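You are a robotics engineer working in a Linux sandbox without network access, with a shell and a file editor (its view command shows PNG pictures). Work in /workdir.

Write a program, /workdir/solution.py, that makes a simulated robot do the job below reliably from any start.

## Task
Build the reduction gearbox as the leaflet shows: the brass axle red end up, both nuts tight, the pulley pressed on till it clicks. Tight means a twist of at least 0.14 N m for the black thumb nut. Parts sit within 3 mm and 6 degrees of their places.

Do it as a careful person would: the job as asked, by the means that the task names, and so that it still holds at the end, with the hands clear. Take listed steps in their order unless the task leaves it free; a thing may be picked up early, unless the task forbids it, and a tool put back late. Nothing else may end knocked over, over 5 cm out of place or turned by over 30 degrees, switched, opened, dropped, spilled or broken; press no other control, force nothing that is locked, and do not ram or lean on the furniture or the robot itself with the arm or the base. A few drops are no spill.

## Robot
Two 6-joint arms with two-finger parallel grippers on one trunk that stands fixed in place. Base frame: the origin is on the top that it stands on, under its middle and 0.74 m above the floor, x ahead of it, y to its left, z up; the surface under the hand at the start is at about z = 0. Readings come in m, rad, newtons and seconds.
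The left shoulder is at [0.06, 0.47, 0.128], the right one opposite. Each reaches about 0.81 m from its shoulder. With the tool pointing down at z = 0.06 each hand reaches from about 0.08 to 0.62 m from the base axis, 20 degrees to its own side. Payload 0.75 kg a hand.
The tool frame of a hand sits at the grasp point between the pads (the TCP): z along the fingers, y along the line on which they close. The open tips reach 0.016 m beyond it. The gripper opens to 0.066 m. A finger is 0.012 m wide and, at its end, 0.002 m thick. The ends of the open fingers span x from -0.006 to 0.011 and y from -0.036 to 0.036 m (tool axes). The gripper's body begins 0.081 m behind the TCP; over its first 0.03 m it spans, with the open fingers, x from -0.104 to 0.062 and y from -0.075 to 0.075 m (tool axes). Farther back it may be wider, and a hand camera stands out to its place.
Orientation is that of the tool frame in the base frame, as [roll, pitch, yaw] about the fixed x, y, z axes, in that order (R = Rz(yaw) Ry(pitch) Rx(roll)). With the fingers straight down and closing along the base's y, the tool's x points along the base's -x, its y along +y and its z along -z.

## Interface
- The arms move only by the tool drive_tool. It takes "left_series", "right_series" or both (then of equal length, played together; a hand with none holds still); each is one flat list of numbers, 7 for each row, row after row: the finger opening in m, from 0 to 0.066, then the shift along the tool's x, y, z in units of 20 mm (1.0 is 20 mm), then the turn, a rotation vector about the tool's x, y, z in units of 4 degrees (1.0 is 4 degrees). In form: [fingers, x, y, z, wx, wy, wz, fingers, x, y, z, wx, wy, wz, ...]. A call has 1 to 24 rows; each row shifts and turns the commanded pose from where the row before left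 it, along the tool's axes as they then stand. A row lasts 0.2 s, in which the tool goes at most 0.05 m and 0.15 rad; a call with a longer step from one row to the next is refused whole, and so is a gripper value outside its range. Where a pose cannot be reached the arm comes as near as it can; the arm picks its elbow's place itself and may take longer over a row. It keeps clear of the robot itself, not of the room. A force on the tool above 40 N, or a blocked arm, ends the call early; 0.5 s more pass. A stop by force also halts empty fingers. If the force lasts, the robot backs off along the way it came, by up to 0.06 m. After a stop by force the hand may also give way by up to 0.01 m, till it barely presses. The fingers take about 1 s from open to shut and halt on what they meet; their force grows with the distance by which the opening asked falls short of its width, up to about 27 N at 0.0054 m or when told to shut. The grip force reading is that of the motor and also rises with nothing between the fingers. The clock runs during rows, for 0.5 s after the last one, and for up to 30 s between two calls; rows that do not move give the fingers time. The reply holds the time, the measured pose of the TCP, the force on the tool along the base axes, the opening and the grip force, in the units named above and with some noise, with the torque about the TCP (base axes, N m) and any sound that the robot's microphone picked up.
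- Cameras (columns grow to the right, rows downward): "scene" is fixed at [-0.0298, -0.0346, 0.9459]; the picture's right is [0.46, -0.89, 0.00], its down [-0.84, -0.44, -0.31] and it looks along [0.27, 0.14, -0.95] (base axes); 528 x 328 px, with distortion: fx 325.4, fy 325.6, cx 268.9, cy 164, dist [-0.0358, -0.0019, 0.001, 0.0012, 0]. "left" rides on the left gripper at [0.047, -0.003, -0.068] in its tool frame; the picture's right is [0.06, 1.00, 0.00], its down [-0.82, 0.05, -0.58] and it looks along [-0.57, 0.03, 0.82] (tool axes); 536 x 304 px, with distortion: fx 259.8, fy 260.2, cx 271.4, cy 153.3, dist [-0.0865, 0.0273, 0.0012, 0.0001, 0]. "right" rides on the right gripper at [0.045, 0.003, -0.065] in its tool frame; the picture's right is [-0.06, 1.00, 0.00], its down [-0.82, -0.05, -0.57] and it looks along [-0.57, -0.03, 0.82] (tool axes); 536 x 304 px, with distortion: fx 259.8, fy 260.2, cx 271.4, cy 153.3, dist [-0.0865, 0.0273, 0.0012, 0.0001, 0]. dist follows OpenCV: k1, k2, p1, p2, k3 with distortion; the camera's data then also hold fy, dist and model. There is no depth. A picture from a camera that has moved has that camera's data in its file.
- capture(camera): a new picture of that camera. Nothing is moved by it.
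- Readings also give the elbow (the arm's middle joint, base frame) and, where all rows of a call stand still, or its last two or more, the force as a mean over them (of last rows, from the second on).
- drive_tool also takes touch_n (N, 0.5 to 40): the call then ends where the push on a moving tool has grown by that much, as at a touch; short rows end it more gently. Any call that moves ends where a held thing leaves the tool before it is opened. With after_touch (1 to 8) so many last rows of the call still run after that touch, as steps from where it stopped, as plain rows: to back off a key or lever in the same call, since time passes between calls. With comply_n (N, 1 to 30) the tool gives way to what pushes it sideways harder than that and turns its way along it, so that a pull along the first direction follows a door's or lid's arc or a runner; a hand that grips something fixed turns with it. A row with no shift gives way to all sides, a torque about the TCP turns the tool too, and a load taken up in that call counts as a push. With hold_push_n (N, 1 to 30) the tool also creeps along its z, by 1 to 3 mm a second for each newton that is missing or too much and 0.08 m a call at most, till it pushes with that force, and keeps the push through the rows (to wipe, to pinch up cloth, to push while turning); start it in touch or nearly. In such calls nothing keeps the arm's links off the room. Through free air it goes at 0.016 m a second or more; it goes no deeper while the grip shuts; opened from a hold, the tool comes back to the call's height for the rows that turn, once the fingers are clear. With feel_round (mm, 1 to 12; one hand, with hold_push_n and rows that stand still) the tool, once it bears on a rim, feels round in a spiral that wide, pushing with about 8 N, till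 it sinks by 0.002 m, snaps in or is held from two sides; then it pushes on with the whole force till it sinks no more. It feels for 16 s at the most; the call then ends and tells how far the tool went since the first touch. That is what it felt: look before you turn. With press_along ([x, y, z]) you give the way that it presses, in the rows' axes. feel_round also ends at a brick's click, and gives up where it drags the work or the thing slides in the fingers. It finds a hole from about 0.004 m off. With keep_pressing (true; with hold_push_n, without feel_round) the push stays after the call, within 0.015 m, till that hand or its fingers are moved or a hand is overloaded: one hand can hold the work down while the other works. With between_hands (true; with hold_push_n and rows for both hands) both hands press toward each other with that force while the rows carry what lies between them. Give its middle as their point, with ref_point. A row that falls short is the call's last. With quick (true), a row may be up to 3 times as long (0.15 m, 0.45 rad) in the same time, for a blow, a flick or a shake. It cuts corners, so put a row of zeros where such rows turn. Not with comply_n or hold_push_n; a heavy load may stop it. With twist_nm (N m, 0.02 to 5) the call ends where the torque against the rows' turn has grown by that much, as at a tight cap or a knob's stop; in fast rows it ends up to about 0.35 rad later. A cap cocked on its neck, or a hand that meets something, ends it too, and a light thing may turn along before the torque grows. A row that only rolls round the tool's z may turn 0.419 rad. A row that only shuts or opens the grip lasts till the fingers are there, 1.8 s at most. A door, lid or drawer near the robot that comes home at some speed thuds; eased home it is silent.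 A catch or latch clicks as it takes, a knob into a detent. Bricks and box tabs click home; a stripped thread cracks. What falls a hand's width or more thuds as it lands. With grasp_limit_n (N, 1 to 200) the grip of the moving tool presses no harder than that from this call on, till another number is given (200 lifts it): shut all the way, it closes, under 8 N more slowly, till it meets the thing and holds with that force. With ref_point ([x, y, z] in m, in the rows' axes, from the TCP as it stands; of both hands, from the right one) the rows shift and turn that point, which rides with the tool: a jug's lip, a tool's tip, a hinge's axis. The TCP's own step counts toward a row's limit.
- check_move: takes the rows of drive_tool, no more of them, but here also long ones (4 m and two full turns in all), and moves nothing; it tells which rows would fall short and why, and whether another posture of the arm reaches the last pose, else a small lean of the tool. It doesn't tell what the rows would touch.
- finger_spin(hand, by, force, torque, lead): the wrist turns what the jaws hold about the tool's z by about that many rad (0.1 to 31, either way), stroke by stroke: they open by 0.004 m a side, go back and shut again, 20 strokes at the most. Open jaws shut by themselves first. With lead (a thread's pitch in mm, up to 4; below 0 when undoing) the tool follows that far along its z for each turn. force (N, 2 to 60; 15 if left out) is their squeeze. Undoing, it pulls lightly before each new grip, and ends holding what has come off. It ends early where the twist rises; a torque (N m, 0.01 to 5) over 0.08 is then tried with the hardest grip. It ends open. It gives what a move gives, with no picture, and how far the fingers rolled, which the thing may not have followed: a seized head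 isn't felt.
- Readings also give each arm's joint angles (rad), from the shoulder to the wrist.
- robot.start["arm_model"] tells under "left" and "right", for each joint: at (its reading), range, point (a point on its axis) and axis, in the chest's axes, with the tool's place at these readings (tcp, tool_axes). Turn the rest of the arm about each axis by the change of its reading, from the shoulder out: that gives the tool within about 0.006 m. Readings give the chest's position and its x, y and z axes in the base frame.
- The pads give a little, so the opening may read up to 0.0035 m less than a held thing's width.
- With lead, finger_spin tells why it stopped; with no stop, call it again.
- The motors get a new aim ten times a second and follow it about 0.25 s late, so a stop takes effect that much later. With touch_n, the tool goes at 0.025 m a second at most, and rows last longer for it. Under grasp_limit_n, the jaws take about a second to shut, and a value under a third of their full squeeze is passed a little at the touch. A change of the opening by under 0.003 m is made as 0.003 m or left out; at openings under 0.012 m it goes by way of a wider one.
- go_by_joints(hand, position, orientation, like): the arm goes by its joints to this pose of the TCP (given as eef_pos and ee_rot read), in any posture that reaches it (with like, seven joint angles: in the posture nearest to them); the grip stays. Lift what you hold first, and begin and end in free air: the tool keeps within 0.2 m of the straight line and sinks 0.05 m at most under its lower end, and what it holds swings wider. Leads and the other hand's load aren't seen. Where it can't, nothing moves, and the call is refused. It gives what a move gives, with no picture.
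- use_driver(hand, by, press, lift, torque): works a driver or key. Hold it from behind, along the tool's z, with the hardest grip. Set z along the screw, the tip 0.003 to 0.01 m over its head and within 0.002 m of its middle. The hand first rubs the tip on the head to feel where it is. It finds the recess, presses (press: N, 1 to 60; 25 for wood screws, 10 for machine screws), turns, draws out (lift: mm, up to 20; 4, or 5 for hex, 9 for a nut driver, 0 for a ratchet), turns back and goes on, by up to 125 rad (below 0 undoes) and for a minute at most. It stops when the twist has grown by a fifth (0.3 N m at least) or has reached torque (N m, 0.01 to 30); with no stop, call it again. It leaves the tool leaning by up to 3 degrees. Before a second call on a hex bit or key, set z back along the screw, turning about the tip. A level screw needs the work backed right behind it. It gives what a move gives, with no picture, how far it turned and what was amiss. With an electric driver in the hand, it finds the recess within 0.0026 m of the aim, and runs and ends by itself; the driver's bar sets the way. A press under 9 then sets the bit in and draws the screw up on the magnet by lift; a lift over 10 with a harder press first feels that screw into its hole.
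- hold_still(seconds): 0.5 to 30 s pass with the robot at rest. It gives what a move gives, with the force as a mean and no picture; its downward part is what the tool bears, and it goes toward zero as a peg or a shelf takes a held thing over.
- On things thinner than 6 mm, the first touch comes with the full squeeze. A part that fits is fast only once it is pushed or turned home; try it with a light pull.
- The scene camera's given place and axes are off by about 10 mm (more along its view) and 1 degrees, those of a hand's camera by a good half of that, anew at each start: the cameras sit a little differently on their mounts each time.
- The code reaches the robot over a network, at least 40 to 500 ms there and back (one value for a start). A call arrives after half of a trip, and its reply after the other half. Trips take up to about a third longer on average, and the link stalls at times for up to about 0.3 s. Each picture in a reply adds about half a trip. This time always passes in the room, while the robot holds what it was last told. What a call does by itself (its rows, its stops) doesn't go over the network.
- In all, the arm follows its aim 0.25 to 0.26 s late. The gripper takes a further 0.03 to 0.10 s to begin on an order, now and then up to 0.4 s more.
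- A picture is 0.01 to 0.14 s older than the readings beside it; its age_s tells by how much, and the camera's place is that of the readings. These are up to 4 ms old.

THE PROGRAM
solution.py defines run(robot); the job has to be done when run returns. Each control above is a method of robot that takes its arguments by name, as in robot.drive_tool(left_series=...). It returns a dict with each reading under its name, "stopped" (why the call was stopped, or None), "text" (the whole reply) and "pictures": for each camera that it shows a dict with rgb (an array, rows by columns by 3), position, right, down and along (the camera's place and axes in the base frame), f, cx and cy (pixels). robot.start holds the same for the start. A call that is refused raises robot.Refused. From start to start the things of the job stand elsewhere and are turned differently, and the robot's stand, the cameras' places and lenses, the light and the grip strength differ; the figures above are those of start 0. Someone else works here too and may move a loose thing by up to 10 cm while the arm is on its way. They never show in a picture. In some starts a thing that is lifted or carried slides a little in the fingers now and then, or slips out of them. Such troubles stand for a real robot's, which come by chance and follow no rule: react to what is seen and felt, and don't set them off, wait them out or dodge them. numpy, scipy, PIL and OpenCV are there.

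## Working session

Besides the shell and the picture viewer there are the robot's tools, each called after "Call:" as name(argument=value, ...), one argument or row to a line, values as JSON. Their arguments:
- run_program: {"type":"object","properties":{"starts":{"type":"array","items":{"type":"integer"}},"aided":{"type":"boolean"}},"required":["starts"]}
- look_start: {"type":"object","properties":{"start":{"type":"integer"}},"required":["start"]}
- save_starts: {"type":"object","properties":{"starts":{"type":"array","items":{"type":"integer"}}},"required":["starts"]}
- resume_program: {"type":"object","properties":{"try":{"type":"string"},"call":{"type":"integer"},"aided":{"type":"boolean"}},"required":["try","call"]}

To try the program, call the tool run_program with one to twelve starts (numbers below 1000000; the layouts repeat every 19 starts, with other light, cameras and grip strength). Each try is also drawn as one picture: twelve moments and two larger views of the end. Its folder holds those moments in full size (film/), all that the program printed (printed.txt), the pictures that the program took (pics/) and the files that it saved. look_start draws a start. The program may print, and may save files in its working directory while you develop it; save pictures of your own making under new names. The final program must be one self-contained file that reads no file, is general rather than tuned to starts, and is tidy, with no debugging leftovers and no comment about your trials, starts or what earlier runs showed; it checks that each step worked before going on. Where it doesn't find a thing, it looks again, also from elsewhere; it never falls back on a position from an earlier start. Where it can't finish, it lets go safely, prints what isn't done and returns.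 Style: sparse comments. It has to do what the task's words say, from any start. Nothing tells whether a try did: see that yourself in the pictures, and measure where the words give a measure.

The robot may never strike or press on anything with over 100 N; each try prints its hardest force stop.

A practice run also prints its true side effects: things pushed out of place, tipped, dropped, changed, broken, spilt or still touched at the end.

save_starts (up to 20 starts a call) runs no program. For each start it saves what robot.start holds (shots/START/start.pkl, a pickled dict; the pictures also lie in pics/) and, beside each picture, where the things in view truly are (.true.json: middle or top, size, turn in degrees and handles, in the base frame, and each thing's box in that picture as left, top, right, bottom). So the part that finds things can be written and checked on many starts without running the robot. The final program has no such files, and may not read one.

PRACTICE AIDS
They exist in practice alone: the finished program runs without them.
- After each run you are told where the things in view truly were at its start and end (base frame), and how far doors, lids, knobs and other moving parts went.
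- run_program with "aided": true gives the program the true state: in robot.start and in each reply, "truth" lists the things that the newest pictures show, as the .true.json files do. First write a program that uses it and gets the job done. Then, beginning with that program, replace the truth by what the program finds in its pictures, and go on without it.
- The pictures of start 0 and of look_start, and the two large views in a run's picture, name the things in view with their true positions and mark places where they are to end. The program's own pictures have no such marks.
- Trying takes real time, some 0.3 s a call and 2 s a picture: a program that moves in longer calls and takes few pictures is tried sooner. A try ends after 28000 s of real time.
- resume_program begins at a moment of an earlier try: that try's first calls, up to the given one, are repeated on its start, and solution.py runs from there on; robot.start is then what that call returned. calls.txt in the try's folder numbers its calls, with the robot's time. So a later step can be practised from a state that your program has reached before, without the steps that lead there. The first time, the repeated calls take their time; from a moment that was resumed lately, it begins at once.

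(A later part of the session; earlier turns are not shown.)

Call:
run_program(
  starts=[1,2,3,5,6,7,8,10,11,12,13,14],
  aided=true,
)

```text
start 1: the program ran to its end; ended at 1466 s after 775 calls; force stops 0; side effects: none; picture: runs/031_start1/film.png
truly, at the start (base frame, m): gearbox bed middle [0.311, -0.011, 0.041], turned -91.0 degrees; pinion motor middle [0.131, 0.037, 0.018], turned 87.0 degrees; short steel axle middle [0.23, 0.373, 0.031], turned -90.0 degrees; long output axle middle [0.23, 0.297, 0.037], turned -90.0 degrees; short collar middle [0.417, 0.178, 0.005], turned 9.0 degrees; long collar middle [0.224, 0.004, 0.009], turned 37.0 degrees; white nylon gear middle [0.189, 0.097, 0.008], turned 74.0 degrees; yellow nylon gear middle [0.389, 0.237, 0.008], turned 102.0 degrees; green nylon gear middle [0.14, 0.285, 0.007], turned 29.0 degrees; bridge plate middle [0.415, 0.05, 0.015], turned -90.0 degrees; black thumb nut middle [0.323, 0.2, 0.006], turned 33.0 degrees; black thumb nut middle [0.246, -0.047, 0.006], turned 142.0 degrees; output pulley middle [0.247, 0.21, 0.007], turned -18.0 degrees; tall spacer middle [0.345, -0.285, 0.014], turned -90.0 degrees; leaflet middle [0.61, 0.07, 0.133], turned -92.0 degrees; long battery cell middle [0.273, -0.315, 0.012], turned -90.0 degrees
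truly, at the end (base frame, m): gearbox bed middle [0.311, -0.012, 0.041], turned -90.0 degrees; pinion motor middle [0.311, 0.043, 0.024], turned 63.0 degrees; short steel axle middle [0.311, -0.019, 0.049], turned -12.0 degrees; short steel axle middle [0.311, 0.013, 0.049], turned -93.0 degrees; white nylon gear middle [0.311, 0.013, 0.042], turned 85.0 degrees; yellow nylon gear middle [0.31, -0.019, 0.051], turned 83.0 degrees; green nylon gear middle [0.31, -0.054, 0.059], turned 129.0 degrees; bridge plate middle [0.311, -0.013, 0.07], turned -90.0 degrees; black thumb nut middle [0.311, 0.072, 0.079], turned 175.0 degrees; black thumb nut middle [0.31, -0.096, 0.079], turned -21.0 degrees; output pulley middle [0.31, -0.054, 0.084], turned -33.0 degrees; robot chassis middle [0.31, -0.56, 0.042], turned -90.0 degrees; yellow drive motor middle [0.245, -0.415, 0.011], turned -90.0 degrees; drive wheel middle [0.365, -0.41, 0.03], turned 90.0 degrees; tall spacer middle [0.345, -0.335, 0.014], turned -90.0 degrees; long battery cell middle [0.273, -0.315, 0.012], turned -90.0 degrees
0.1] est [307.7 -56.5 107.4] true [311, -54] foot 108 tilt 1
[756] bed 0.69 0.14 [ 0.2  0.2  0.7  0.2  0.1 -0. ] at [307.6 -14.6  -0.2] true [311, -12] foot 0 tilt 0
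[758] held 32.80 0.76 0.83 moved [ 0.1 -0.1 -0.3] up [-15.   -0.1] est [304.1 -58.4  94. ] true [308, -56] foot 95 tilt 1
[758] bed 0.70 0.11 [-0.1 -0.9  0.1 -0.3  0.1  0.4] at [306.7 -14.4  -0.1] true [311, -12] foot 0 tilt 0
[758] hover [0. 0.] [ 0.6 -1.7  5.6]
[759] hover [0. 0.] [0.8 0.3 7.3]
[760] hover [0. 0.] [-0.  -0.2  7.3]
[761]   bear 4 0 to 87 [-0.8 -0.4 78. ] [-1.7  3.3 -0.5] 
[762]   bear 8 0.00 to 77 [ 0.6  0.4 77. ] [-1.5  3.1  8. ] 
[763]   bear 12 0.00 to 77 [ 0.7  0.4 76.9] [-0.  -0.1 11.8] 
[764]   bear 16 0.00 to 77 [ 0.7  1.  75.6] [ 0.2 -1.1 16.6] ['heard: snap']
[770] bed 0.76 0.67 [-1.5 -0.9  0.8  0.2  0.2  0.7] at [306.7 -13.    0.8] true [311, -12] foot 0 tilt 0
[770] inspect pulley 0.92 1.00 [ 0.3  0.2 -1.1] or 0.91 [ 0.2 -0.  -0.8] true [310, -54] foot 77 tilt 1
[775] ALL DONE 1466.00 3052.47
............................................................................................................................................................................................................................................................................................................................................................................................................................................................................................................................................................................................................................................................................................................................................................................................................................................................................................................................................................................................................................................................................................................................................................................................................................................................................................................................................................................................................................................................................................................................................................

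start 2: the program ran to its end; ended at 1540 s after 917 calls; force stops 0; side effects: none; picture: runs/031_start2/film.png
truly, at the start (base frame, m): gearbox bed middle [0.281, -0.011, 0.041], turned -83.0 degrees; pinion motor middle [0.177, 0.426, 0.018], turned 47.0 degrees; long collar middle [0.32, 0.154, 0.009], turned 175.0 degrees; white nylon gear middle [0.293, -0.17, 0.008], turned 16.0 degrees; yellow nylon gear middle [0.166, 0.239, 0.008], turned 173.0 degrees; green nylon gear middle [0.159, 0.154, 0.007], turned 78.0 degrees; bridge plate middle [0.415, 0.0, 0.015], turned -90.0 degrees; black thumb nut middle [0.071, -0.141, 0.006], turned 34.0 degrees; black thumb nut middle [0.285, -0.229, 0.006], turned 77.0 degrees; output pulley middle [0.191, -0.163, 0.007], turned 0.0 degrees; drive wheel middle [0.365, -0.46, 0.03], turned 90.0 degrees; brass thumb nut middle [0.41, -0.39, 0.008], turned -90.0 degrees; tall spacer middle [0.345, -0.385, 0.014], turned -90.0 degrees; robot chassis middle [0.31, -0.61, 0.042], turned -90.0 degrees; brass thumb nut middle [0.41, -0.334, 0.008], turned -90.0 degrees; tall spacer middle [0.345, -0.335, 0.014], turned -90.0 degrees
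truly, at the end (base frame, m): gearbox bed middle [0.281, -0.011, 0.041], turned -83.0 degrees; pinion motor middle [0.274, 0.044, 0.024], turned -113.0 degrees; short steel axle middle [0.278, 0.014, 0.049], turned -114.0 degrees; long output axle middle [0.286, -0.053, 0.055], turned -108.0 degrees; white nylon gear middle [0.278, 0.014, 0.042], turned 92.0 degrees; yellow nylon gear middle [0.282, -0.018, 0.051], turned 178.0 degrees; green nylon gear middle [0.286, -0.053, 0.059], turned 83.0 degrees; bridge plate middle [0.28, -0.011, 0.07], turned -83.0 degrees; black thumb nut middle [0.291, -0.094, 0.079], turned 177.0 degrees; black thumb nut middle [0.271, 0.073, 0.079], turned 146.0 degrees; output pulley middle [0.286, -0.054, 0.084], turned 18.0 degrees; yellow drive motor middle [0.245, -0.465, 0.011], turned -90.0 degrees; drive wheel middle [0.365, -0.46, 0.03], turned 90.0 degrees; long battery cell middle [0.273, -0.365, 0.012], turned -90.0 degrees; long battery cell middle [0.227, -0.365, 0.012], turned -90.0 degrees; tall spacer middle [0.345, -0.385, 0.014], turned -90.0 degrees
 hover [0. 0.] [-0.3  0.8  6.9]
[895] hover [0. 0.] [0.2 0.1 7.1]
[896]   bear 4 0 to 87 [-0.7  0.9 86. ] [-0.2 -0.   0.7] 
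[897]   bear 4 0 to 83.45 [-0.9 -0.5 82.7] [-0.2  0.5  0.7] 
[898]   bear 4 0 to 80.16 [-1.1  0.1 78.9] [-0.1  0.4  1.1] 
[899]   bear 8 0.00 to 77.90 [-0.4 -0.6 76.2] [-0.1 -0.9  5.8] 
[900]   bear 12 0.00 to 77 [-0.8 -0.3 76.1] [ 0.  -0.3  9.9] 
[901]   bear 16 0.00 to 77 [-0.4  0.2 75.9] [ 0.9  1.2 14.3] 
[902]   bear 20 0.00 to 77 [-0.5 -0.6 75.8] [ 0.1 -0.2 16.2] 
[903]   bear 24 0.00 to 77 [-0.4 -0.6 75.7] [-0.  -0.2 18.5] 
[904]   bear 28 0.00 to 77 [ 0.1 -0.1 74.9] [-0.4  0.  20.1] 
[905]   bear 31 0.00 to 77 [ 0.4 -0.5 73.9] [ 0.3  0.2 21.6] 
[906]   bear 34 0.00 to 77 [ 0.3 -0.2 70.9] [ 1.   0.9 21.6] ['heard: snap']
[912] bed 0.76 0.72 [-0.2  0.   0.2  0.5 -0.2  0.2] at [280.4 -12.1   0.2] true [281, -11] foot 0 tilt 0
[912] inspect pulley 0.88 1.00 [ 0.6  0.1 -0.9] or 0.89 [ 0.6 -0.  -0.8] true [286, -54] foot 77 tilt 1
[917] ALL DONE 1539.90 3184.87
............................................................................................................................................................................................................................................................................................................................................................................................................................................................................................................................................................................................................................................................................................................................................................................................................................................................................................................................................................................................................................................................................................................................................................................................................................................................................................................................................................................................................................................................................................................................................................

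start 3: the simulator could not run this start; take another

start 5: the program ran to its end; ended at 1749 s after 939 calls; force stops 1, the hardest at 50 N; side effects: none; picture: runs/031_start5/film.png
truly, at the start (base frame, m): gearbox bed middle [0.2, 0.07, 0.041], turned -175.0 degrees; pinion motor middle [0.255, -0.092, 0.018], turned -25.0 degrees; short collar middle [0.464, 0.033, 0.005], turned -81.0 degrees; long collar middle [0.206, 0.007, 0.009], turned 156.0 degrees; white nylon gear middle [0.33, -0.175, 0.008], turned -179.0 degrees; yellow nylon gear middle [0.136, 0.169, 0.008], turned 30.0 degrees; green nylon gear middle [0.443, 0.345, 0.007], turned -53.0 degrees; bridge plate middle [0.415, 0.0, 0.015], turned -90.0 degrees; black thumb nut middle [0.353, -0.016, 0.006], turned 18.0 degrees; output pulley middle [0.192, -0.179, 0.007], turned 78.0 degrees; leaflet middle [0.627, 0.019, 0.133], turned -88.0 degrees; tall spacer middle [0.345, -0.335, 0.014], turned -90.0 degrees; brass thumb nut middle [0.41, -0.334, 0.008], turned -90.0 degrees; long battery cell middle [0.273, -0.365, 0.012], turned -90.0 degrees; long battery cell middle [0.227, -0.365, 0.012], turned -90.0 degrees
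truly, at the end (base frame, m): gearbox bed middle [0.2, 0.068, 0.041], turned -174.0 degrees; pinion motor middle [0.256, 0.074, 0.024], turned -49.0 degrees; short steel axle middle [0.225, 0.07, 0.049], turned 30.0 degrees; short steel axle middle [0.193, 0.067, 0.049], turned -66.0 degrees; long output axle middle [0.158, 0.063, 0.055], turned -82.0 degrees; white nylon gear middle [0.225, 0.07, 0.042], turned 172.0 degrees; yellow nylon gear middle [0.193, 0.066, 0.051], turned 55.0 degrees; green nylon gear middle [0.159, 0.063, 0.059], turned -28.0 degrees; bridge plate middle [0.201, 0.068, 0.07], turned -174.0 degrees; black thumb nut middle [0.284, 0.077, 0.079], turned -151.0 degrees; black thumb nut middle [0.117, 0.058, 0.079], turned 168.0 degrees; output pulley middle [0.158, 0.063, 0.084], turned 53.0 degrees; drive wheel middle [0.365, -0.46, 0.03], turned 90.0 degrees; yellow drive motor middle [0.245, -0.465, 0.011], turned -90.0 degrees; long battery cell middle [0.273, -0.365, 0.012], turned -90.0 degrees; tall spacer middle [0.345, -0.385, 0.014], turned -90.0 degrees
[-7.8 -0.1] est [160.9  66.   94.9] true [161, 63] foot 95 tilt 0
[918] bed 0.83 0.25 [ 0.1 -0.2  0.4 -0.1  0.1 -0. ] at [200.5  70.1   1.5] true [200, 68] foot 0 tilt 0
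[918] hover [0. 0.] [-2.8 -0.4  5.4]
[919] hover [0. 0.] [ 0.3 -0.3  5.3]
[920] hover [0. 0.] [ 0.2 -0.7  5.4]
[921] hover [0. 0.] [-0.2  0.2  5.5]
[922]   bear 4 0 to 87 [ 0.7 -0.5 84. ] [ 0.1 -1.2  0.3] 
[923]   bear 4 0 to 81.48 [ 0.1  0.1 77.1] [-0.3 -2.   0.1] 
[924]   bear 8 0.00 to 77 [-0.3 -0.9 76.2] [ 0.5  1.9 10.5] 
[925]   bear 12 0.00 to 77 [ 0.3 -0.9 76.2] [ 0.5  0.2 11. ] 
[926]   bear 16 0.00 to 77 [ 0.7 -0.7 76. ] [ 0.4  0.9 12.6] 
[927]   bear 20 0.00 to 77 [ 0.5 -0.  76. ] [ 1.1  0.3 14.9] 
[928]   bear 24 0.00 to 77 [ 0.3 -0.1 75.1] [ 0.8  1.  18.1] ['heard: snap']
[934] bed 0.79 0.72 [ 0.4 -0.6  0.7 -0.3 -0.2  0.1] at [200.   70.6   0.7] true [200, 68] foot 0 tilt 0
[934] inspect pulley 0.90 1.00 [-0.1 -0.2 -1. ] or 0.89 [-0.1 -0.1 -0.9] true [158, 63] foot 77 tilt 0
[939] ALL DONE 1749.30 3295.16
............................................................................................................................................................................................................................................................................................................................................................................................................................................................................................................................................................................................................................................................................................................................................................................................................................................................................................................................................................................................................................................................................................................................................................................................................................................................................................................................................................................................................................................................................................................................................................

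start 6: the program ran to its end; ended at 1610 s after 818 calls; force stops 0; side effects: none; picture: runs/031_start6/film.png
truly, at the start (base frame, m): gearbox bed middle [0.16, 0.133, 0.041], turned 117.0 degrees; pinion motor middle [0.283, -0.013, 0.018], turned -123.0 degrees; long collar middle [0.305, 0.04, 0.009], turned -62.0 degrees; white nylon gear middle [0.331, 0.097, 0.008], turned 73.0 degrees; yellow nylon gear middle [0.401, 0.218, 0.008], turned 174.0 degrees; green nylon gear middle [0.444, 0.393, 0.007], turned -30.0 degrees; bridge plate middle [0.415, 0.05, 0.015], turned -90.0 degrees; black thumb nut middle [0.27, 0.097, 0.006], turned 92.0 degrees; black thumb nut middle [0.23, -0.023, 0.006], turned 108.0 degrees; output pulley middle [0.47, 0.101, 0.007], turned 11.0 degrees; drive wheel middle [0.365, -0.41, 0.03], turned 90.0 degrees; robot chassis middle [0.31, -0.56, 0.042], turned -90.0 degrees; brass thumb nut middle [0.41, -0.34, 0.008], turned -90.0 degrees; tall spacer middle [0.345, -0.335, 0.014], turned -90.0 degrees; yellow drive motor middle [0.245, -0.415, 0.011], turned -90.0 degrees; brass thumb nut middle [0.41, -0.284, 0.008], turned -90.0 degrees
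truly, at the end (base frame, m): gearbox bed middle [0.159, 0.133, 0.041], turned 117.0 degrees; pinion motor middle [0.184, 0.084, 0.024], turned -57.0 degrees; short steel axle middle [0.156, 0.14, 0.049], turned -34.0 degrees; white nylon gear middle [0.17, 0.11, 0.042], turned 52.0 degrees; yellow nylon gear middle [0.156, 0.139, 0.051], turned 138.0 degrees; green nylon gear middle [0.14, 0.171, 0.059], turned -44.0 degrees; bridge plate middle [0.159, 0.134, 0.07], turned 117.0 degrees; black thumb nut middle [0.197, 0.058, 0.079], turned -75.0 degrees; black thumb nut middle [0.121, 0.208, 0.079], turned -19.0 degrees; output pulley middle [0.14, 0.171, 0.084], turned -43.0 degrees; robot chassis middle [0.31, -0.56, 0.042], turned -90.0 degrees; yellow drive motor middle [0.245, -0.415, 0.011], turned -90.0 degrees; drive wheel middle [0.365, -0.41, 0.03], turned 90.0 degrees; tall spacer middle [0.345, -0.335, 0.014], turned -90.0 degrees; long battery cell middle [0.273, -0.315, 0.012], turned -90.0 degrees; long battery cell middle [0.227, -0.315, 0.012], turned -90.0 degrees
0.] up [-23.1  -0.7] est [139.6 170.2  95.4] true [142, 171] foot 96 tilt 1
[797] bed 0.78 0.26 [-0.2  0.1 -0.   0.1  0.  -0. ] at [157.2 133.1   0.4] true [159, 133] foot 0 tilt 0
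[797] hover [0. 0.] [-0.4 -1.1  6.6]
[798] hover [0. 0.] [-0.   0.3  6.4]
[799]   bear 4 0 to 87 [ 0.6 -1.1 85.4] [ 0.8 -0.2  1.2] 
[800]   bear 4 0 to 82.85 [ 1.2  0.7 80.4] [-0.3  0.6  0.3] 
[801]   bear 4 0 to 77.91 [ 0.2 -0.3 77. ] [-0.1 -0.1  1.7] 
[802]   bear 8 0.00 to 77 [ 1.1  0.1 76.7] [-0.3 -0.5  7.1] 
[803]   bear 12 0.00 to 77 [ 1.2  0.3 76.5] [ 0.1 -1.   9.9] 
[804]   bear 16 0.00 to 77 [ 0.9  0.6 76.3] [ 0.7 -1.  11.4] 
[805]   bear 20 0.00 to 77 [ 1.4 -0.  76. ] [ 0.8 -1.3 14.2] 
[806]   bear 24 0.00 to 77 [ 1.5 -0.4 75.4] [ 1.4 -2.  14.9] ['heard: snap']
[812] bed 0.74 0.72 [-0.1  0.7  0.3  0.4  0.1  0.2] at [156.6 132.6   0.3] true [159, 133] foot 0 tilt 0
[812] inspect pulley 0.91 1.00 [ 0.1  0.1 -0.7] or 0.92 [ 0.1  0.1 -0.7] true [140, 171] foot 77 tilt 0
[818] ALL DONE 1610.40 3249.46
............................................................................................................................................................................................................................................................................................................................................................................................................................................................................................................................................................................................................................................................................................................................................................................................................................................................................................................................................................................................................................................................................................................................................................................................................................................................................................................................................................................................................................................................................................................................................................

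start 7: the program ran to its end; ended at 1476 s after 749 calls; force stops 0; side effects: none; picture: runs/031_start7/film.png
truly, at the start (base frame, m): gearbox bed middle [0.295, 0.03, 0.041], turned -90.0 degrees; pinion motor middle [0.365, 0.08, 0.018], turned 95.0 degrees; short collar middle [0.353, -0.036, 0.005], turned 88.0 degrees; white nylon gear middle [0.2, -0.013, 0.008], turned 177.0 degrees; yellow nylon gear middle [0.289, 0.201, 0.008], turned 159.0 degrees; green nylon gear middle [0.308, 0.302, 0.007], turned -133.0 degrees; bridge plate middle [0.415, 0.0, 0.015], turned -90.0 degrees; black thumb nut middle [0.191, 0.084, 0.006], turned 155.0 degrees; black thumb nut middle [0.285, -0.231, 0.006], turned -159.0 degrees; output pulley middle [0.281, -0.134, 0.007], turned 12.0 degrees; leaflet middle [0.615, 0.025, 0.133], turned -95.0 degrees; tall spacer middle [0.345, -0.335, 0.014], turned -90.0 degrees; brass thumb nut middle [0.41, -0.334, 0.008], turned -90.0 degrees; long battery cell middle [0.273, -0.365, 0.012], turned -90.0 degrees; long battery cell middle [0.227, -0.365, 0.012], turned -90.0 degrees; tall spacer middle [0.345, -0.385, 0.014], turned -90.0 degrees
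truly, at the end (base frame, m): gearbox bed middle [0.294, 0.029, 0.041], turned -90.0 degrees; pinion motor middle [0.295, 0.084, 0.024], turned 122.0 degrees; short steel axle middle [0.294, 0.054, 0.049], turned -106.0 degrees; short steel axle middle [0.294, 0.022, 0.049], turned -112.0 degrees; long output axle middle [0.294, -0.013, 0.055], turned -82.0 degrees; white nylon gear middle [0.294, 0.054, 0.042], turned -175.0 degrees; yellow nylon gear middle [0.294, 0.022, 0.051], turned 137.0 degrees; green nylon gear middle [0.293, -0.013, 0.059], turned -171.0 degrees; bridge plate middle [0.293, 0.03, 0.07], turned -90.0 degrees; black thumb nut middle [0.295, 0.113, 0.079], turned -28.0 degrees; black thumb nut middle [0.293, -0.055, 0.079], turned 13.0 degrees; output pulley middle [0.294, -0.013, 0.084], turned 30.0 degrees; yellow drive motor middle [0.245, -0.465, 0.011], turned -90.0 degrees; drive wheel middle [0.365, -0.46, 0.03], turned 90.0 degrees; long battery cell middle [0.273, -0.365, 0.012], turned -90.0 degrees; tall spacer middle [0.345, -0.385, 0.014], turned -90.0 degrees
0
[729] held 32.90 0.76 0.83 moved [ 0.2 -0.  -0.2] up [-10.6   0.5] est [288.5 -12.2  98.5] true [293, -12] foot 98 tilt 3
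[729] bed 0.71 0.44 [-0.1  0.1  0.   0.  -0.   0. ] at [290.1  28.8   0.8] true [294, 29] foot 0 tilt 0
[729] hover [0. 0.] [-0.4  0.7  9.5]
[730] hover [0. 0.] [ 0.8 -0.2  6.3]
[731] hover [0. 0.] [-0.6  0.2  6.5]
[732] hover [0. 0.] [-0.  -0.2  6.4]
[733]   bear 4 0 to 87 [-0.4  1.2 84.1] [-0.1  0.2  1. ] 
[734]   bear 4 0 to 81.62 [-0.3  0.8 78.5] [ 0.5 -0.1  1. ] 
[735]   bear 8 0.00 to 77.46 [-0.2  1.2 76.1] [ 0.9  1.  11.2] 
[736]   bear 12 0.00 to 77 [ 0.3  0.8 76.1] [ 0.3 -0.2 12.8] 
[737]   bear 16 0.00 to 77 [-0.7  1.4 75.9] [ 0.3 -0.9 13.1] 
[738]   bear 20 0.00 to 77 [ 1.3  0.8 75.2] [ 0.2 -1.  17.2] ['heard: snap']
[744] bed 0.72 0.69 [ 1.1 -0.3 -0.4  0.4 -0.3  0.1] at [289.8  27.7  -0.4] true [294, 29] foot 0 tilt 0
[744] inspect pulley 0.89 1.00 [-0.1  0.3 -0.6] or 0.88 [-0.1  0.1 -0.4] true [294, -13] foot 77 tilt 0
[749] ALL DONE 1476.40 3067.02
............................................................................................................................................................................................................................................................................................................................................................................................................................................................................................................................................................................................................................................................................................................................................................................................................................................................................................................................................................................................................................................................................................................................................................................................................................................................................................................................................................................................................................................................................................................................................................

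start 8: the program ran to its end; ended at 1503 s after 784 calls; force stops 0; side effects: none; picture: runs/031_start8/film.png
truly, at the start (base frame, m): gearbox bed middle [0.417, 0.343, 0.041], turned -120.0 degrees; pinion motor middle [0.245, 0.03, 0.018], turned -171.0 degrees; short steel axle middle [0.23, 0.285, 0.031], turned -90.0 degrees; long output axle middle [0.23, 0.247, 0.037], turned -90.0 degrees; short collar middle [0.355, 0.01, 0.005], turned -60.0 degrees; long collar middle [0.302, 0.324, 0.009], turned 174.0 degrees; white nylon gear middle [0.177, -0.211, 0.008], turned -10.0 degrees; yellow nylon gear middle [0.287, 0.159, 0.008], turned -160.0 degrees; green nylon gear middle [0.201, 0.17, 0.007], turned -26.0 degrees; bridge plate middle [0.415, 0.0, 0.015], turned -90.0 degrees; black thumb nut middle [0.198, 0.048, 0.006], turned 123.0 degrees; black thumb nut middle [0.289, 0.07, 0.006], turned -79.0 degrees; output pulley middle [0.237, -0.135, 0.007], turned 84.0 degrees; leaflet middle [0.585, -0.058, 0.133], turned -84.0 degrees; tall spacer middle [0.345, -0.335, 0.014], turned -90.0 degrees; brass thumb nut middle [0.41, -0.334, 0.008], turned -90.0 degrees
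truly, at the end (base frame, m): gearbox bed middle [0.409, 0.348, 0.041], turned -119.0 degrees; pinion motor middle [0.435, 0.396, 0.024], turned -51.0 degrees; short steel axle middle [0.421, 0.37, 0.049], turned -74.0 degrees; short steel axle middle [0.405, 0.341, 0.049], turned -19.0 degrees; white nylon gear middle [0.42, 0.369, 0.042], turned -34.0 degrees; yellow nylon gear middle [0.405, 0.341, 0.051], turned -71.0 degrees; green nylon gear middle [0.387, 0.311, 0.059], turned 58.0 degrees; bridge plate middle [0.408, 0.348, 0.07], turned -119.0 degrees; black thumb nut middle [0.368, 0.274, 0.079], turned -42.0 degrees; black thumb nut middle [0.449, 0.421, 0.079], turned 142.0 degrees; output pulley middle [0.387, 0.31, 0.084], turned -180.0 degrees; drive wheel middle [0.365, -0.46, 0.03], turned 90.0 degrees; yellow drive motor middle [0.245, -0.465, 0.011], turned -90.0 degrees; long battery cell middle [0.273, -0.365, 0.012], turned -90.0 degrees; tall spacer middle [0.345, -0.385, 0.014], turned -90.0 degrees; long battery cell middle [0.227, -0.365, 0.012], turned -90.0 degrees
 foot 96 tilt 1
[763] bed 0.82 0.21 [-0.3 -0.   0.1  0.1  0.   0. ] at [412.5 348.3   0.7] true [409, 348] foot 0 tilt 0
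[763] hover [0. 0.] [ 2.1 -0.1  5.8]
[764] hover [0. 0.] [-0.3 -0.1  6.8]
[765]   bear 4 0 to 87 [-0.   0.1 85.6] [-0.3  0.1  0.2] 
[766]   bear 4 0 to 83.08 [ 0.7 -0.3 79.2] [ 1.5 -0.8  1. ] 
[767]   bear 8 0.00 to 78.21 [-0.3 -0.3 76.1] [0.5 0.2 4.9] 
[768]   bear 12 0.00 to 77 [-0.3  0.2 75.8] [0.8 0.1 9.3] 
[769]   bear 16 0.00 to 77 [-0.1 -0.3 75.6] [ 0.7  0.3 12.8] 
[770]   bear 20 0.00 to 77 [ 0.2 -0.3 75.6] [ 1.1  0.1 15.2] 
[771]   bear 24 0.00 to 77 [ 0.  -0.5 75.3] [ 1.4 -0.3 16.8] 
[772]   bear 28 0.00 to 77 [-0.  -0.6 75.1] [ 1.8 -0.3 19. ] 
[773]   bear 31 0.00 to 77 [ 0.3 -0.7 74.3] [ 3.  -1.4 19.8] ['heard: snap']
[779] bed 0.72 0.73 [ 1.   0.5  0.4  0.4 -0.2  0.1] at [412.5 347.2   0.4] true [409, 348] foot 0 tilt 0
[779] inspect pulley 0.92 1.00 [ 0.8 -0.1 -1.5] or 0.92 [ 0.8 -0.2 -1.4] true [387, 310] foot 77 tilt 1
[784] ALL DONE 1502.50 3116.91
............................................................................................................................................................................................................................................................................................................................................................................................................................................................................................................................................................................................................................................................................................................................................................................................................................................................................................................................................................................................................................................................................................................................................................................................................................................................................................................................................................................................................................................................................................................................................................

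start 10: the program ran to its end; ended at 1476 s after 844 calls; force stops 0; side effects: none; picture: runs/031_start10/film.png
truly, at the start (base frame, m): gearbox bed middle [0.256, -0.061, 0.041], turned 82.0 degrees; pinion motor middle [0.107, 0.164, 0.018], turned 169.0 degrees; short collar middle [0.256, 0.138, 0.005], turned -122.0 degrees; white nylon gear middle [0.155, -0.149, 0.008], turned -119.0 degrees; yellow nylon gear middle [0.426, -0.035, 0.008], turned 61.0 degrees; green nylon gear middle [0.365, 0.113, 0.007], turned 79.0 degrees; bridge plate middle [0.365, -0.05, 0.015], turned -90.0 degrees; black thumb nut middle [0.137, -0.022, 0.006], turned 74.0 degrees; black thumb nut middle [0.19, 0.136, 0.006], turned -64.0 degrees; output pulley middle [0.25, -0.279, 0.007], turned -150.0 degrees; leaflet middle [0.573, -0.004, 0.133], turned -89.0 degrees; tall spacer middle [0.295, -0.385, 0.014], turned -90.0 degrees; brass thumb nut middle [0.36, -0.384, 0.008], turned -90.0 degrees
truly, at the end (base frame, m): gearbox bed middle [0.256, -0.061, 0.041], turned 82.0 degrees; pinion motor middle [0.248, -0.115, 0.024], turned 161.0 degrees; short steel axle middle [0.252, -0.086, 0.049], turned 45.0 degrees; long output axle middle [0.262, -0.019, 0.055], turned -91.0 degrees; white nylon gear middle [0.252, -0.086, 0.042], turned -143.0 degrees; yellow nylon gear middle [0.257, -0.054, 0.051], turned 91.0 degrees; green nylon gear middle [0.262, -0.02, 0.059], turned 51.0 degrees; bridge plate middle [0.256, -0.062, 0.07], turned 82.0 degrees; black thumb nut middle [0.244, -0.144, 0.079], turned -135.0 degrees; black thumb nut middle [0.268, 0.022, 0.079], turned 117.0 degrees; output pulley middle [0.262, -0.019, 0.084],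 turned -112.0 degrees; drive wheel middle [0.315, -0.51, 0.03], turned 90.0 degrees; tall spacer middle [0.295, -0.435, 0.014], turned -90.0 degrees; long battery cell middle [0.223, -0.415, 0.012], turned -90.0 degrees; yellow drive motor middle [0.195, -0.515, 0.011], turned -90.0 degrees; tall spacer middle [0.295, -0.385, 0.014], turned -90.0 degrees
rue [256, -61] foot 0 tilt 0
[827] hover [0. 0.] [-0.2  0.3  5.2]
[828]   bear 4 0 to 87 [ 0.2  0.1 84.9] [ 0.1 -0.8  1.4] ['hardest press of base, trunk or arm so far: 46 N']
[829]   bear 4 0 to 82.38 [-0.7 -0.1 78. ] [-0.4 -0.9  0.6] ['hardest press of base, trunk or arm so far: 46 N']
[830]   bear 8 0.00 to 77 [-0.1 -0.8 76.9] [-1.  -2.7  7.8] ['hardest press of base, trunk or arm so far: 46 N']
[831]   bear 12 0.00 to 77 [-0.6 -0.5 76.8] [-0.1 -1.4 11. ] ['hardest press of base, trunk or arm so far: 46 N']
[832]   bear 16 0.00 to 77 [-0.1 -0.7 76.7] [-0.4 -0.5 13.8] ['hardest press of base, trunk or arm so far: 46 N']
[833]   bear 20 0.00 to 77 [-0.4 -0.3 75.8] [ 0.4  0.1 16.6] ['heard: snap', 'hardest press of base, trunk or arm so far: 46 N']
[839] bed 0.80 0.70 [ 0.6 -0.5  1.  -0.1 -0.2 -0. ] at [258.3 -57.8   1. ] true [256, -61] foot 0 tilt 0
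[839] inspect pulley 0.88 1.00 [-0.  -0.3 -1. ] or 0.88 [-0.  -0.2 -1. ] true [262, -19] foot 77 tilt 0
[844] ALL DONE 1476.50 3140.35
............................................................................................................................................................................................................................................................................................................................................................................................................................................................................................................................................................................................................................................................................................................................................................................................................................................................................................................................................................................................................................................................................................................................................................................................................................................................................................................................................................................................................................................................................................................................................................

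start 11: the program ran to its end; ended at 1738 s after 868 calls; force stops 0; side effects: none; picture: runs/031_start11/film.png
truly, at the start (base frame, m): gearbox bed middle [0.296, 0.124, 0.041], turned -52.0 degrees; pinion motor middle [0.294, -0.152, 0.018], turned -86.0 degrees; long output axle middle [0.23, 0.247, 0.037], turned -90.0 degrees; short collar middle [0.285, -0.035, 0.005], turned 134.0 degrees; long collar middle [0.135, 0.018, 0.009], turned -116.0 degrees; white nylon gear middle [0.148, -0.124, 0.008], turned 167.0 degrees; yellow nylon gear middle [0.482, -0.056, 0.008], turned 23.0 degrees; green nylon gear middle [0.319, 0.328, 0.007], turned 45.0 degrees; bridge plate middle [0.415, 0.0, 0.015], turned -90.0 degrees; black thumb nut middle [0.267, -0.255, 0.006], turned 56.0 degrees; black thumb nut middle [0.461, -0.133, 0.006], turned 21.0 degrees; output pulley middle [0.336, -0.223, 0.007], turned -172.0 degrees; drive wheel middle [0.365, -0.46, 0.03], turned 90.0 degrees; brass thumb nut middle [0.41, -0.39, 0.008], turned -90.0 degrees; tall spacer middle [0.345, -0.385, 0.014], turned -90.0 degrees; brass thumb nut middle [0.41, -0.334, 0.008], turned -90.0 degrees
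truly, at the end (base frame, m): gearbox bed middle [0.296, 0.123, 0.041], turned -52.0 degrees; pinion motor middle [0.263, 0.166, 0.024], turned -35.0 degrees; short steel axle middle [0.281, 0.143, 0.049], turned -116.0 degrees; long output axle middle [0.322, 0.09, 0.055], turned -98.0 degrees; white nylon gear middle [0.281, 0.143, 0.042], turned 178.0 degrees; yellow nylon gear middle [0.301, 0.118, 0.051], turned -3.0 degrees; green nylon gear middle [0.322, 0.09, 0.059], turned 13.0 degrees; bridge plate middle [0.296, 0.123, 0.07], turned -51.0 degrees; black thumb nut middle [0.244, 0.189, 0.079], turned -69.0 degrees; black thumb nut middle [0.348, 0.057, 0.079], turned 114.0 degrees; output pulley middle [0.322, 0.09, 0.084], turned -161.0 degrees; drive wheel middle [0.365, -0.46, 0.03], turned 90.0 degrees; yellow drive motor middle [0.245, -0.465, 0.011], turned -90.0 degrees; tall spacer middle [0.345, -0.385, 0.014], turned -90.0 degrees; long battery cell middle [0.273, -0.365, 0.012], turned -90.0 degrees; robot chassis middle [0.31, -0.61, 0.042], turned -90.0 degrees
 tilt 0
[845] bed 0.63 0.33 [-0.3  0.1 -0.1 -0.   0.   0. ] at [297.5 124.9  -0.1] true [296, 123] foot 0 tilt 0
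[845] hover [0. 0.] [0.5 0.  6.8]
[846] hover [0. 0.] [ 0.5 -0.1  7. ]
[847] hover [0. 0.] [-0.1  0.6  4.8]
[848] hover [0. 0.] [ 0.3 -0.4  4. ]
[850]   bear 4 0 to 87 [-0.3 -0.6 80.2] [-0.2 -0.5  0.6] 
[851]   bear 4 0 to 77.67 [-0.7  0.7 77.5] [ 0.3 -0.9  3.7] 
[852]   bear 8 0.00 to 77 [-0.6  0.6 77.3] [1.3 2.  9.6] 
[853]   bear 12 0.00 to 77 [-0.6  0.  76.9] [ 0.6  0.3 11.8] 
[854]   bear 16 0.00 to 77 [-0.4 -0.4 76.9] [ 1.   0.6 14.7] 
[855]   bear 20 0.00 to 77 [-0.3 -0.9 76.7] [ 0.7  0.2 17. ] 
[856]   bear 24 0.00 to 77 [-0.2 -0.9 76.6] [-0.8 -2.3 19.5] 
[857]   bear 28 0.00 to 77 [ 0.3 -0.9 75.9] [-0.1 -1.8 21.1] ['heard: snap']
[863] bed 0.68 0.73 [ 0.8 -1.6  0.5  0.2 -0.3 -0.3] at [296.8 123.3   0.5] true [296, 123] foot 0 tilt 0
[863] inspect pulley 0.83 1.00 [-0.1  0.3 -1.4] or 0.84 [-0.1  0.2 -1.2] true [322, 90] foot 77 tilt 0
[868] ALL DONE 1737.60 3196.42
............................................................................................................................................................................................................................................................................................................................................................................................................................................................................................................................................................................................................................................................................................................................................................................................................................................................................................................................................................................................................................................................................................................................................................................................................................................................................................................................................................................................................................................................................................................................................................

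start 12: the program ran to its end; ended at 1480 s after 858 calls; force stops 0; side effects: none; picture: runs/031_start12/film.png
truly, at the start (base frame, m): gearbox bed middle [0.125, -0.025, 0.041], turned 69.0 degrees; pinion motor middle [0.058, 0.112, 0.018], turned -112.0 degrees; short collar middle [0.133, 0.339, 0.005], turned 144.0 degrees; long collar middle [0.343, 0.316, 0.009], turned 27.0 degrees; white nylon gear middle [0.315, -0.109, 0.008], turned 86.0 degrees; yellow nylon gear middle [0.249, 0.224, 0.008], turned 112.0 degrees; green nylon gear middle [0.134, 0.232, 0.007], turned -149.0 degrees; bridge plate middle [0.415, 0.1, 0.015], turned -90.0 degrees; black thumb nut middle [0.218, 0.122, 0.006], turned -27.0 degrees; black thumb nut middle [0.338, 0.008, 0.006], turned -80.0 degrees; output pulley middle [0.206, -0.181, 0.007], turned 74.0 degrees; tall spacer middle [0.345, -0.235, 0.014], turned -90.0 degrees; long battery cell middle [0.273, -0.265, 0.012], turned -90.0 degrees; long battery cell middle [0.227, -0.265, 0.012], turned -90.0 degrees; tall spacer middle [0.345, -0.285, 0.014], turned -90.0 degrees; leaflet middle [0.581, 0.241, 0.133], turned -98.0 degrees
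truly, at the end (base frame, m): gearbox bed middle [0.125, -0.025, 0.041], turned 69.0 degrees; pinion motor middle [0.105, -0.077, 0.024], turned -89.0 degrees; short steel axle middle [0.116, -0.048, 0.049], turned 81.0 degrees; long output axle middle [0.139, 0.015, 0.055], turned -160.0 degrees; white nylon gear middle [0.116, -0.049, 0.042], turned -46.0 degrees; yellow nylon gear middle [0.127, -0.018, 0.051], turned 87.0 degrees; green nylon gear middle [0.139, 0.015, 0.059], turned -161.0 degrees; bridge plate middle [0.125, -0.025, 0.07], turned 70.0 degrees; black thumb nut middle [0.154, 0.054, 0.079], turned 111.0 degrees; black thumb nut middle [0.095, -0.103, 0.079], turned 143.0 degrees; output pulley middle [0.139, 0.015, 0.084], turned 86.0 degrees; robot chassis middle [0.31, -0.51, 0.042], turned -90.0 degrees; yellow drive motor middle [0.245, -0.365, 0.011], turned -90.0 degrees; drive wheel middle [0.365, -0.36, 0.03], turned 90.0 degrees; tall spacer middle [0.345, -0.285, 0.014], turned -90.0 degrees; long battery cell middle [0.273, -0.265, 0.012], turned -90.0 degrees
 foot 0 tilt 0
[836] held 32.40 0.87 0.85 moved [ 0.  -0.  -0.1] up [0.2 0.2] est [138.2  17.5  95.3] true [140, 16] foot 96 tilt 0
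[836] bed 0.82 0.14 [-0.9 -0.   0.8  0.1 -0.1 -0.1] at [122.6 -23.6   0.8] true [125, -25] foot 0 tilt 0
[836] hover [0. 0.] [1.2 0.6 6.2]
[837] hover [0. 0.] [ 0.6 -0.2  5.9]
[838] hover [0. 0.] [0.  0.6 5.9]
[839] hover [0. 0.] [-0.   0.5  5.9]
[841]   bear 4 0 to 87 [-1.2 -0.2 83.7] [-0.4 -0.3  1.1] 
[842]   bear 4 0 to 81.23 [-1.4  0.5 76.9] [-0.5 -0.7  0.2] 
[843]   bear 8 0.00 to 77 [ 0.2  0.5 75.6] [-0.2  3.3 11.4] 
[844]   bear 12 0.00 to 77 [-0.8  0.2 75.5] [-0.5  0.8  9.9] 
[845]   bear 16 0.00 to 77 [-0.4  0.  75.2] [-0.3  0.7 14.2] 
[846]   bear 20 0.00 to 77 [-0.5  0.1 74.4] [-0.4  0.5 15.8] ['heard: snap']
[852] bed 0.76 0.68 [ 0.9  0.1  0.9  0.4 -0.2 -0. ] at [122.8 -22.7   0.9] true [125, -25] foot 0 tilt 0
[852] inspect pulley 0.90 1.00 [ 0.2  0.3 -1.1] or 0.89 [ 0.2  0.1 -0.9] true [139, 15] foot 77 tilt 0
[858] ALL DONE 1479.60 3066.07
............................................................................................................................................................................................................................................................................................................................................................................................................................................................................................................................................................................................................................................................................................................................................................................................................................................................................................................................................................................................................................................................................................................................................................................................................................................................................................................................................................................................................................................................................................................................................................

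start 13: the program did not end by itself; ended at 128 s after 73 calls; force stops 0; side effects: none; picture: runs/031_start13/film.png
truly, at the start (base frame, m): gearbox bed middle [0.313, -0.004, 0.041], turned 108.0 degrees; pinion motor middle [0.223, 0.011, 0.018], turned 90.0 degrees; short steel axle middle [0.23, 0.323, 0.031], turned -90.0 degrees; short steel axle middle [0.23, 0.285, 0.031], turned -90.0 degrees; long output axle middle [0.23, 0.247, 0.037], turned -90.0 degrees; long collar middle [0.15, 0.291, 0.009], turned 16.0 degrees; white nylon gear middle [0.483, -0.21, 0.008], turned -115.0 degrees; yellow nylon gear middle [0.111, 0.096, 0.008], turned 43.0 degrees; green nylon gear middle [0.422, 0.217, 0.007], turned -156.0 degrees; bridge plate middle [0.415, 0.0, 0.015], turned -90.0 degrees; black thumb nut middle [0.263, 0.188, 0.006], turned 110.0 degrees; black thumb nut middle [0.143, -0.022, 0.006], turned 47.0 degrees; output pulley middle [0.253, -0.175, 0.007], turned 114.0 degrees; drive wheel middle [0.365, -0.46, 0.03], turned 90.0 degrees; brass thumb nut middle [0.41, -0.39, 0.008], turned -90.0 degrees; tall spacer middle [0.345, -0.385, 0.014], turned -90.0 degrees
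truly, at the end (base frame, m): gearbox bed middle [0.313, -0.004, 0.041], turned 108.0 degrees; pinion motor middle [0.223, 0.011, 0.018], turned 90.0 degrees; short steel axle middle [0.23, 0.323, 0.031], turned -90.0 degrees; short steel axle middle [0.23, 0.285, 0.031], turned -90.0 degrees; long output axle middle [0.23, 0.247, 0.037], turned -90.0 degrees; short collar middle [0.168, 0.251, 0.005], turned 7.0 degrees; long collar middle [0.15, 0.291, 0.009], turned 16.0 degrees; white nylon gear middle [0.483, -0.21, 0.008], turned -115.0 degrees; yellow nylon gear middle [0.111, 0.096, 0.008], turned 43.0 degrees; green nylon gear middle [0.422, 0.217, 0.007], turned -156.0 degrees; bridge plate middle [0.415, 0.0, 0.015], turned -90.0 degrees; black thumb nut middle [0.263, 0.188, 0.006], turned 110.0 degrees; black thumb nut middle [0.143, -0.022, 0.006], turned 47.0 degrees; output pulley middle [0.253, -0.175, 0.007], turned 114.0 degrees; tall spacer middle [0.345, -0.335, 0.014], turned -90.0 degrees; leaflet middle [0.627, 0.111, 0.133], turned -91.0 degrees

start 14: the simulator could not run this start; take another
```

```bash
cd /workdir; ls; ls runs | tail -30; tail -20 runs/031_start13/printed.txt | cut -c1-250; wc src/*; free -m; nproc
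```

```text
__pycache__
build.sh
dev
pics
runs
shots
solution.py
src
start0
025_start2
025_start3
025_start4
025_start5
025_start7
025_start8
025_start9
026_start0
026_start2
026_start4
026_start9
027_start0
028_start0
028_start2
028_start4
028_start9
029_start2
030_start4
031_start1
031_start10
031_start11
031_start12
031_start13
031_start14
031_start2
031_start3
031_start5
031_start6
031_start7
031_start8
    91    262   1988 src/a_geo.py
   193   1325  10243 src/b_shapes.py
   318   2219  17701 src/c_vision.py
   260   1620  12525 src/d_arm.py
    52    310   2785 src/e_calib.py
   159   1083   7859 src/f_world.py
   946   5759  48187 src/g_job.py
  2019  12578 101288 total
               total        used        free      shared  buff/cache   available
Mem:            3984         375        3223          13         619        3609
Swap:              0           0           0
2
```

```bash
cd /workdir; cat dev/tb.sh; cat dev/stat.py; python dev/stat.py 031
```

```text
#!/bin/bash
# first troubles of each start of a run
for d in /workdir/runs/$1_start*; do echo "== $(basename $d)"; grep -E "TROUBLE|GAVE UP|ALL DONE|Error|heard: [^s]" $d/printed.txt | cut -c1-${3:-150} | head -${2:-4}; done
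import sys,re,glob
for f in sorted(glob.glob(f'/workdir/runs/{sys.argv[1]}_start*/printed.txt')):
    out=[];cur=None
    for l in open(f):
        m=re.search(r"=== plan Step\(kind='([a-z ]+)'",l)
        if m: kind=m.group(1)
        if '=== deliver' in l: cur=dict(k=kind,as_=[],seen=[],b=0,w=0); out.append(cur)
        if cur is None: continue
        m=re.search(r'\] hover (\[[^\]]*\])',l)
        if m and (not cur['as_'] or cur['as_'][-1]!=m.group(1)): cur['as_'].append(m.group(1))
        m=re.search(r'\] bed ([\d.]+) ([\d.]+)',l)
        if m and not cur['as_']: cur['seen'].append(float(m.group(2)))
        m=re.search(r'bear (\d+) ([\d.]+)',l)
        if m: cur['b']+=1; cur['w']+=float(m.group(2))>0
    print(f.split('/')[-2],' '.join(f"{c['k'][:2]}{c['k'].split()[-1][:2]}:{len(c['as_'])}/w{c['w']}/s{c['seen'][-1] if c['seen'] else 0:.1f}" for c in out if c['as_']))
031_start1 momo:1/w0/s0.3 stax:1/w0/s0.2 stax:1/w0/s0.3 brax:1/w0/s0.2 loco:1/w0/s0.2 shco:1/w0/s0.3 whge:1/w0/s0.1 yege:1/w0/s0.1 grge:1/w1/s0.1 brpl:1/w2/s0.0 thnu:1/w1/s0.1 thnu:1/w1/s0.3 pupu:1/w0/s0.1
031_start10 momo:1/w0/s0.3 stax:1/w0/s0.3 stax:1/w2/s0.3 brax:1/w0/s0.3 loco:2/w2/s0.3 shco:1/w0/s0.5 whge:1/w3/s0.1 yege:1/w2/s0.3 grge:1/w0/s0.2 brpl:1/w3/s0.1 thnu:1/w1/s0.2 thnu:1/w1/s0.2 pupu:1/w0/s0.3
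031_start11 momo:1/w0/s0.3 stax:1/w0/s0.2 stax:1/w1/s0.3 brax:1/w0/s0.3 loco:1/w0/s0.4 shco:1/w0/s0.4 whge:1/w0/s0.1 yege:1/w0/s0.3 grge:1/w0/s0.1 brpl:1/w0/s0.0 thnu:1/w1/s0.1 thnu:1/w1/s0.6 pupu:1/w0/s0.3
031_start12 momo:1/w0/s0.3 stax:1/w1/s0.3 stax:1/w0/s0.2 brax:1/w0/s0.3 loco:1/w0/s0.3 shco:1/w0/s0.6 whge:1/w0/s0.2 yege:1/w0/s0.2 grge:1/w0/s0.1 brpl:1/w0/s0.1 thnu:1/w1/s0.1 thnu:1/w1/s0.2 pupu:1/w0/s0.1
031_start13 
031_start14 
031_start2 momo:1/w0/s0.5 stax:2/w2/s0.2 stax:1/w0/s0.3 brax:1/w1/s0.2 loco:1/w0/s0.2 shco:1/w0/s0.5 whge:1/w0/s0.2 yege:1/w0/s0.2 grge:1/w0/s0.1 brpl:1/w0/s0.1 thnu:1/w1/s0.1 thnu:1/w1/s0.3 pupu:1/w0/s0.5
031_start3 
031_start5 momo:1/w0/s0.3 stax:1/w1/s0.4 stax:1/w0/s0.2 brax:1/w0/s0.4 loco:1/w0/s0.3 shco:1/w0/s0.6 whge:1/w0/s0.2 yege:1/w0/s0.2 grge:1/w0/s0.2 brpl:1/w6/s0.0 thnu:1/w1/s0.6 thnu:1/w1/s0.4 pupu:1/w0/s0.2
031_start6 momo:1/w1/s0.3 stax:1/w1/s0.2 stax:1/w1/s0.1 brax:1/w1/s0.2 loco:1/w0/s0.2 shco:1/w0/s0.3 whge:1/w0/s0.2 yege:1/w0/s0.2 grge:1/w0/s0.1 brpl:1/w3/s0.1 thnu:1/w1/s0.2 thnu:1/w1/s0.1 pupu:1/w0/s0.3
031_start7 momo:1/w0/s0.3 stax:1/w0/s0.2 stax:1/w0/s0.3 brax:1/w0/s0.3 loco:1/w0/s0.3 shco:1/w0/s0.5 whge:1/w0/s0.1 yege:1/w0/s0.1 grge:1/w1/s0.1 brpl:1/w0/s0.0 thnu:1/w1/s0.1 thnu:1/w1/s0.3 pupu:1/w0/s0.4
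031_start8 momo:1/w0/s0.3 stax:1/w0/s0.7 stax:1/w0/s0.2 brax:1/w0/s0.3 loco:1/w0/s0.4 shco:1/w0/s0.4 whge:1/w0/s0.2 yege:1/w0/s0.2 grge:1/w0/s0.1 brpl:1/w0/s0.1 thnu:1/w1/s0.7 thnu:1/w1/s0.5 pupu:1/w0/s0.2
```

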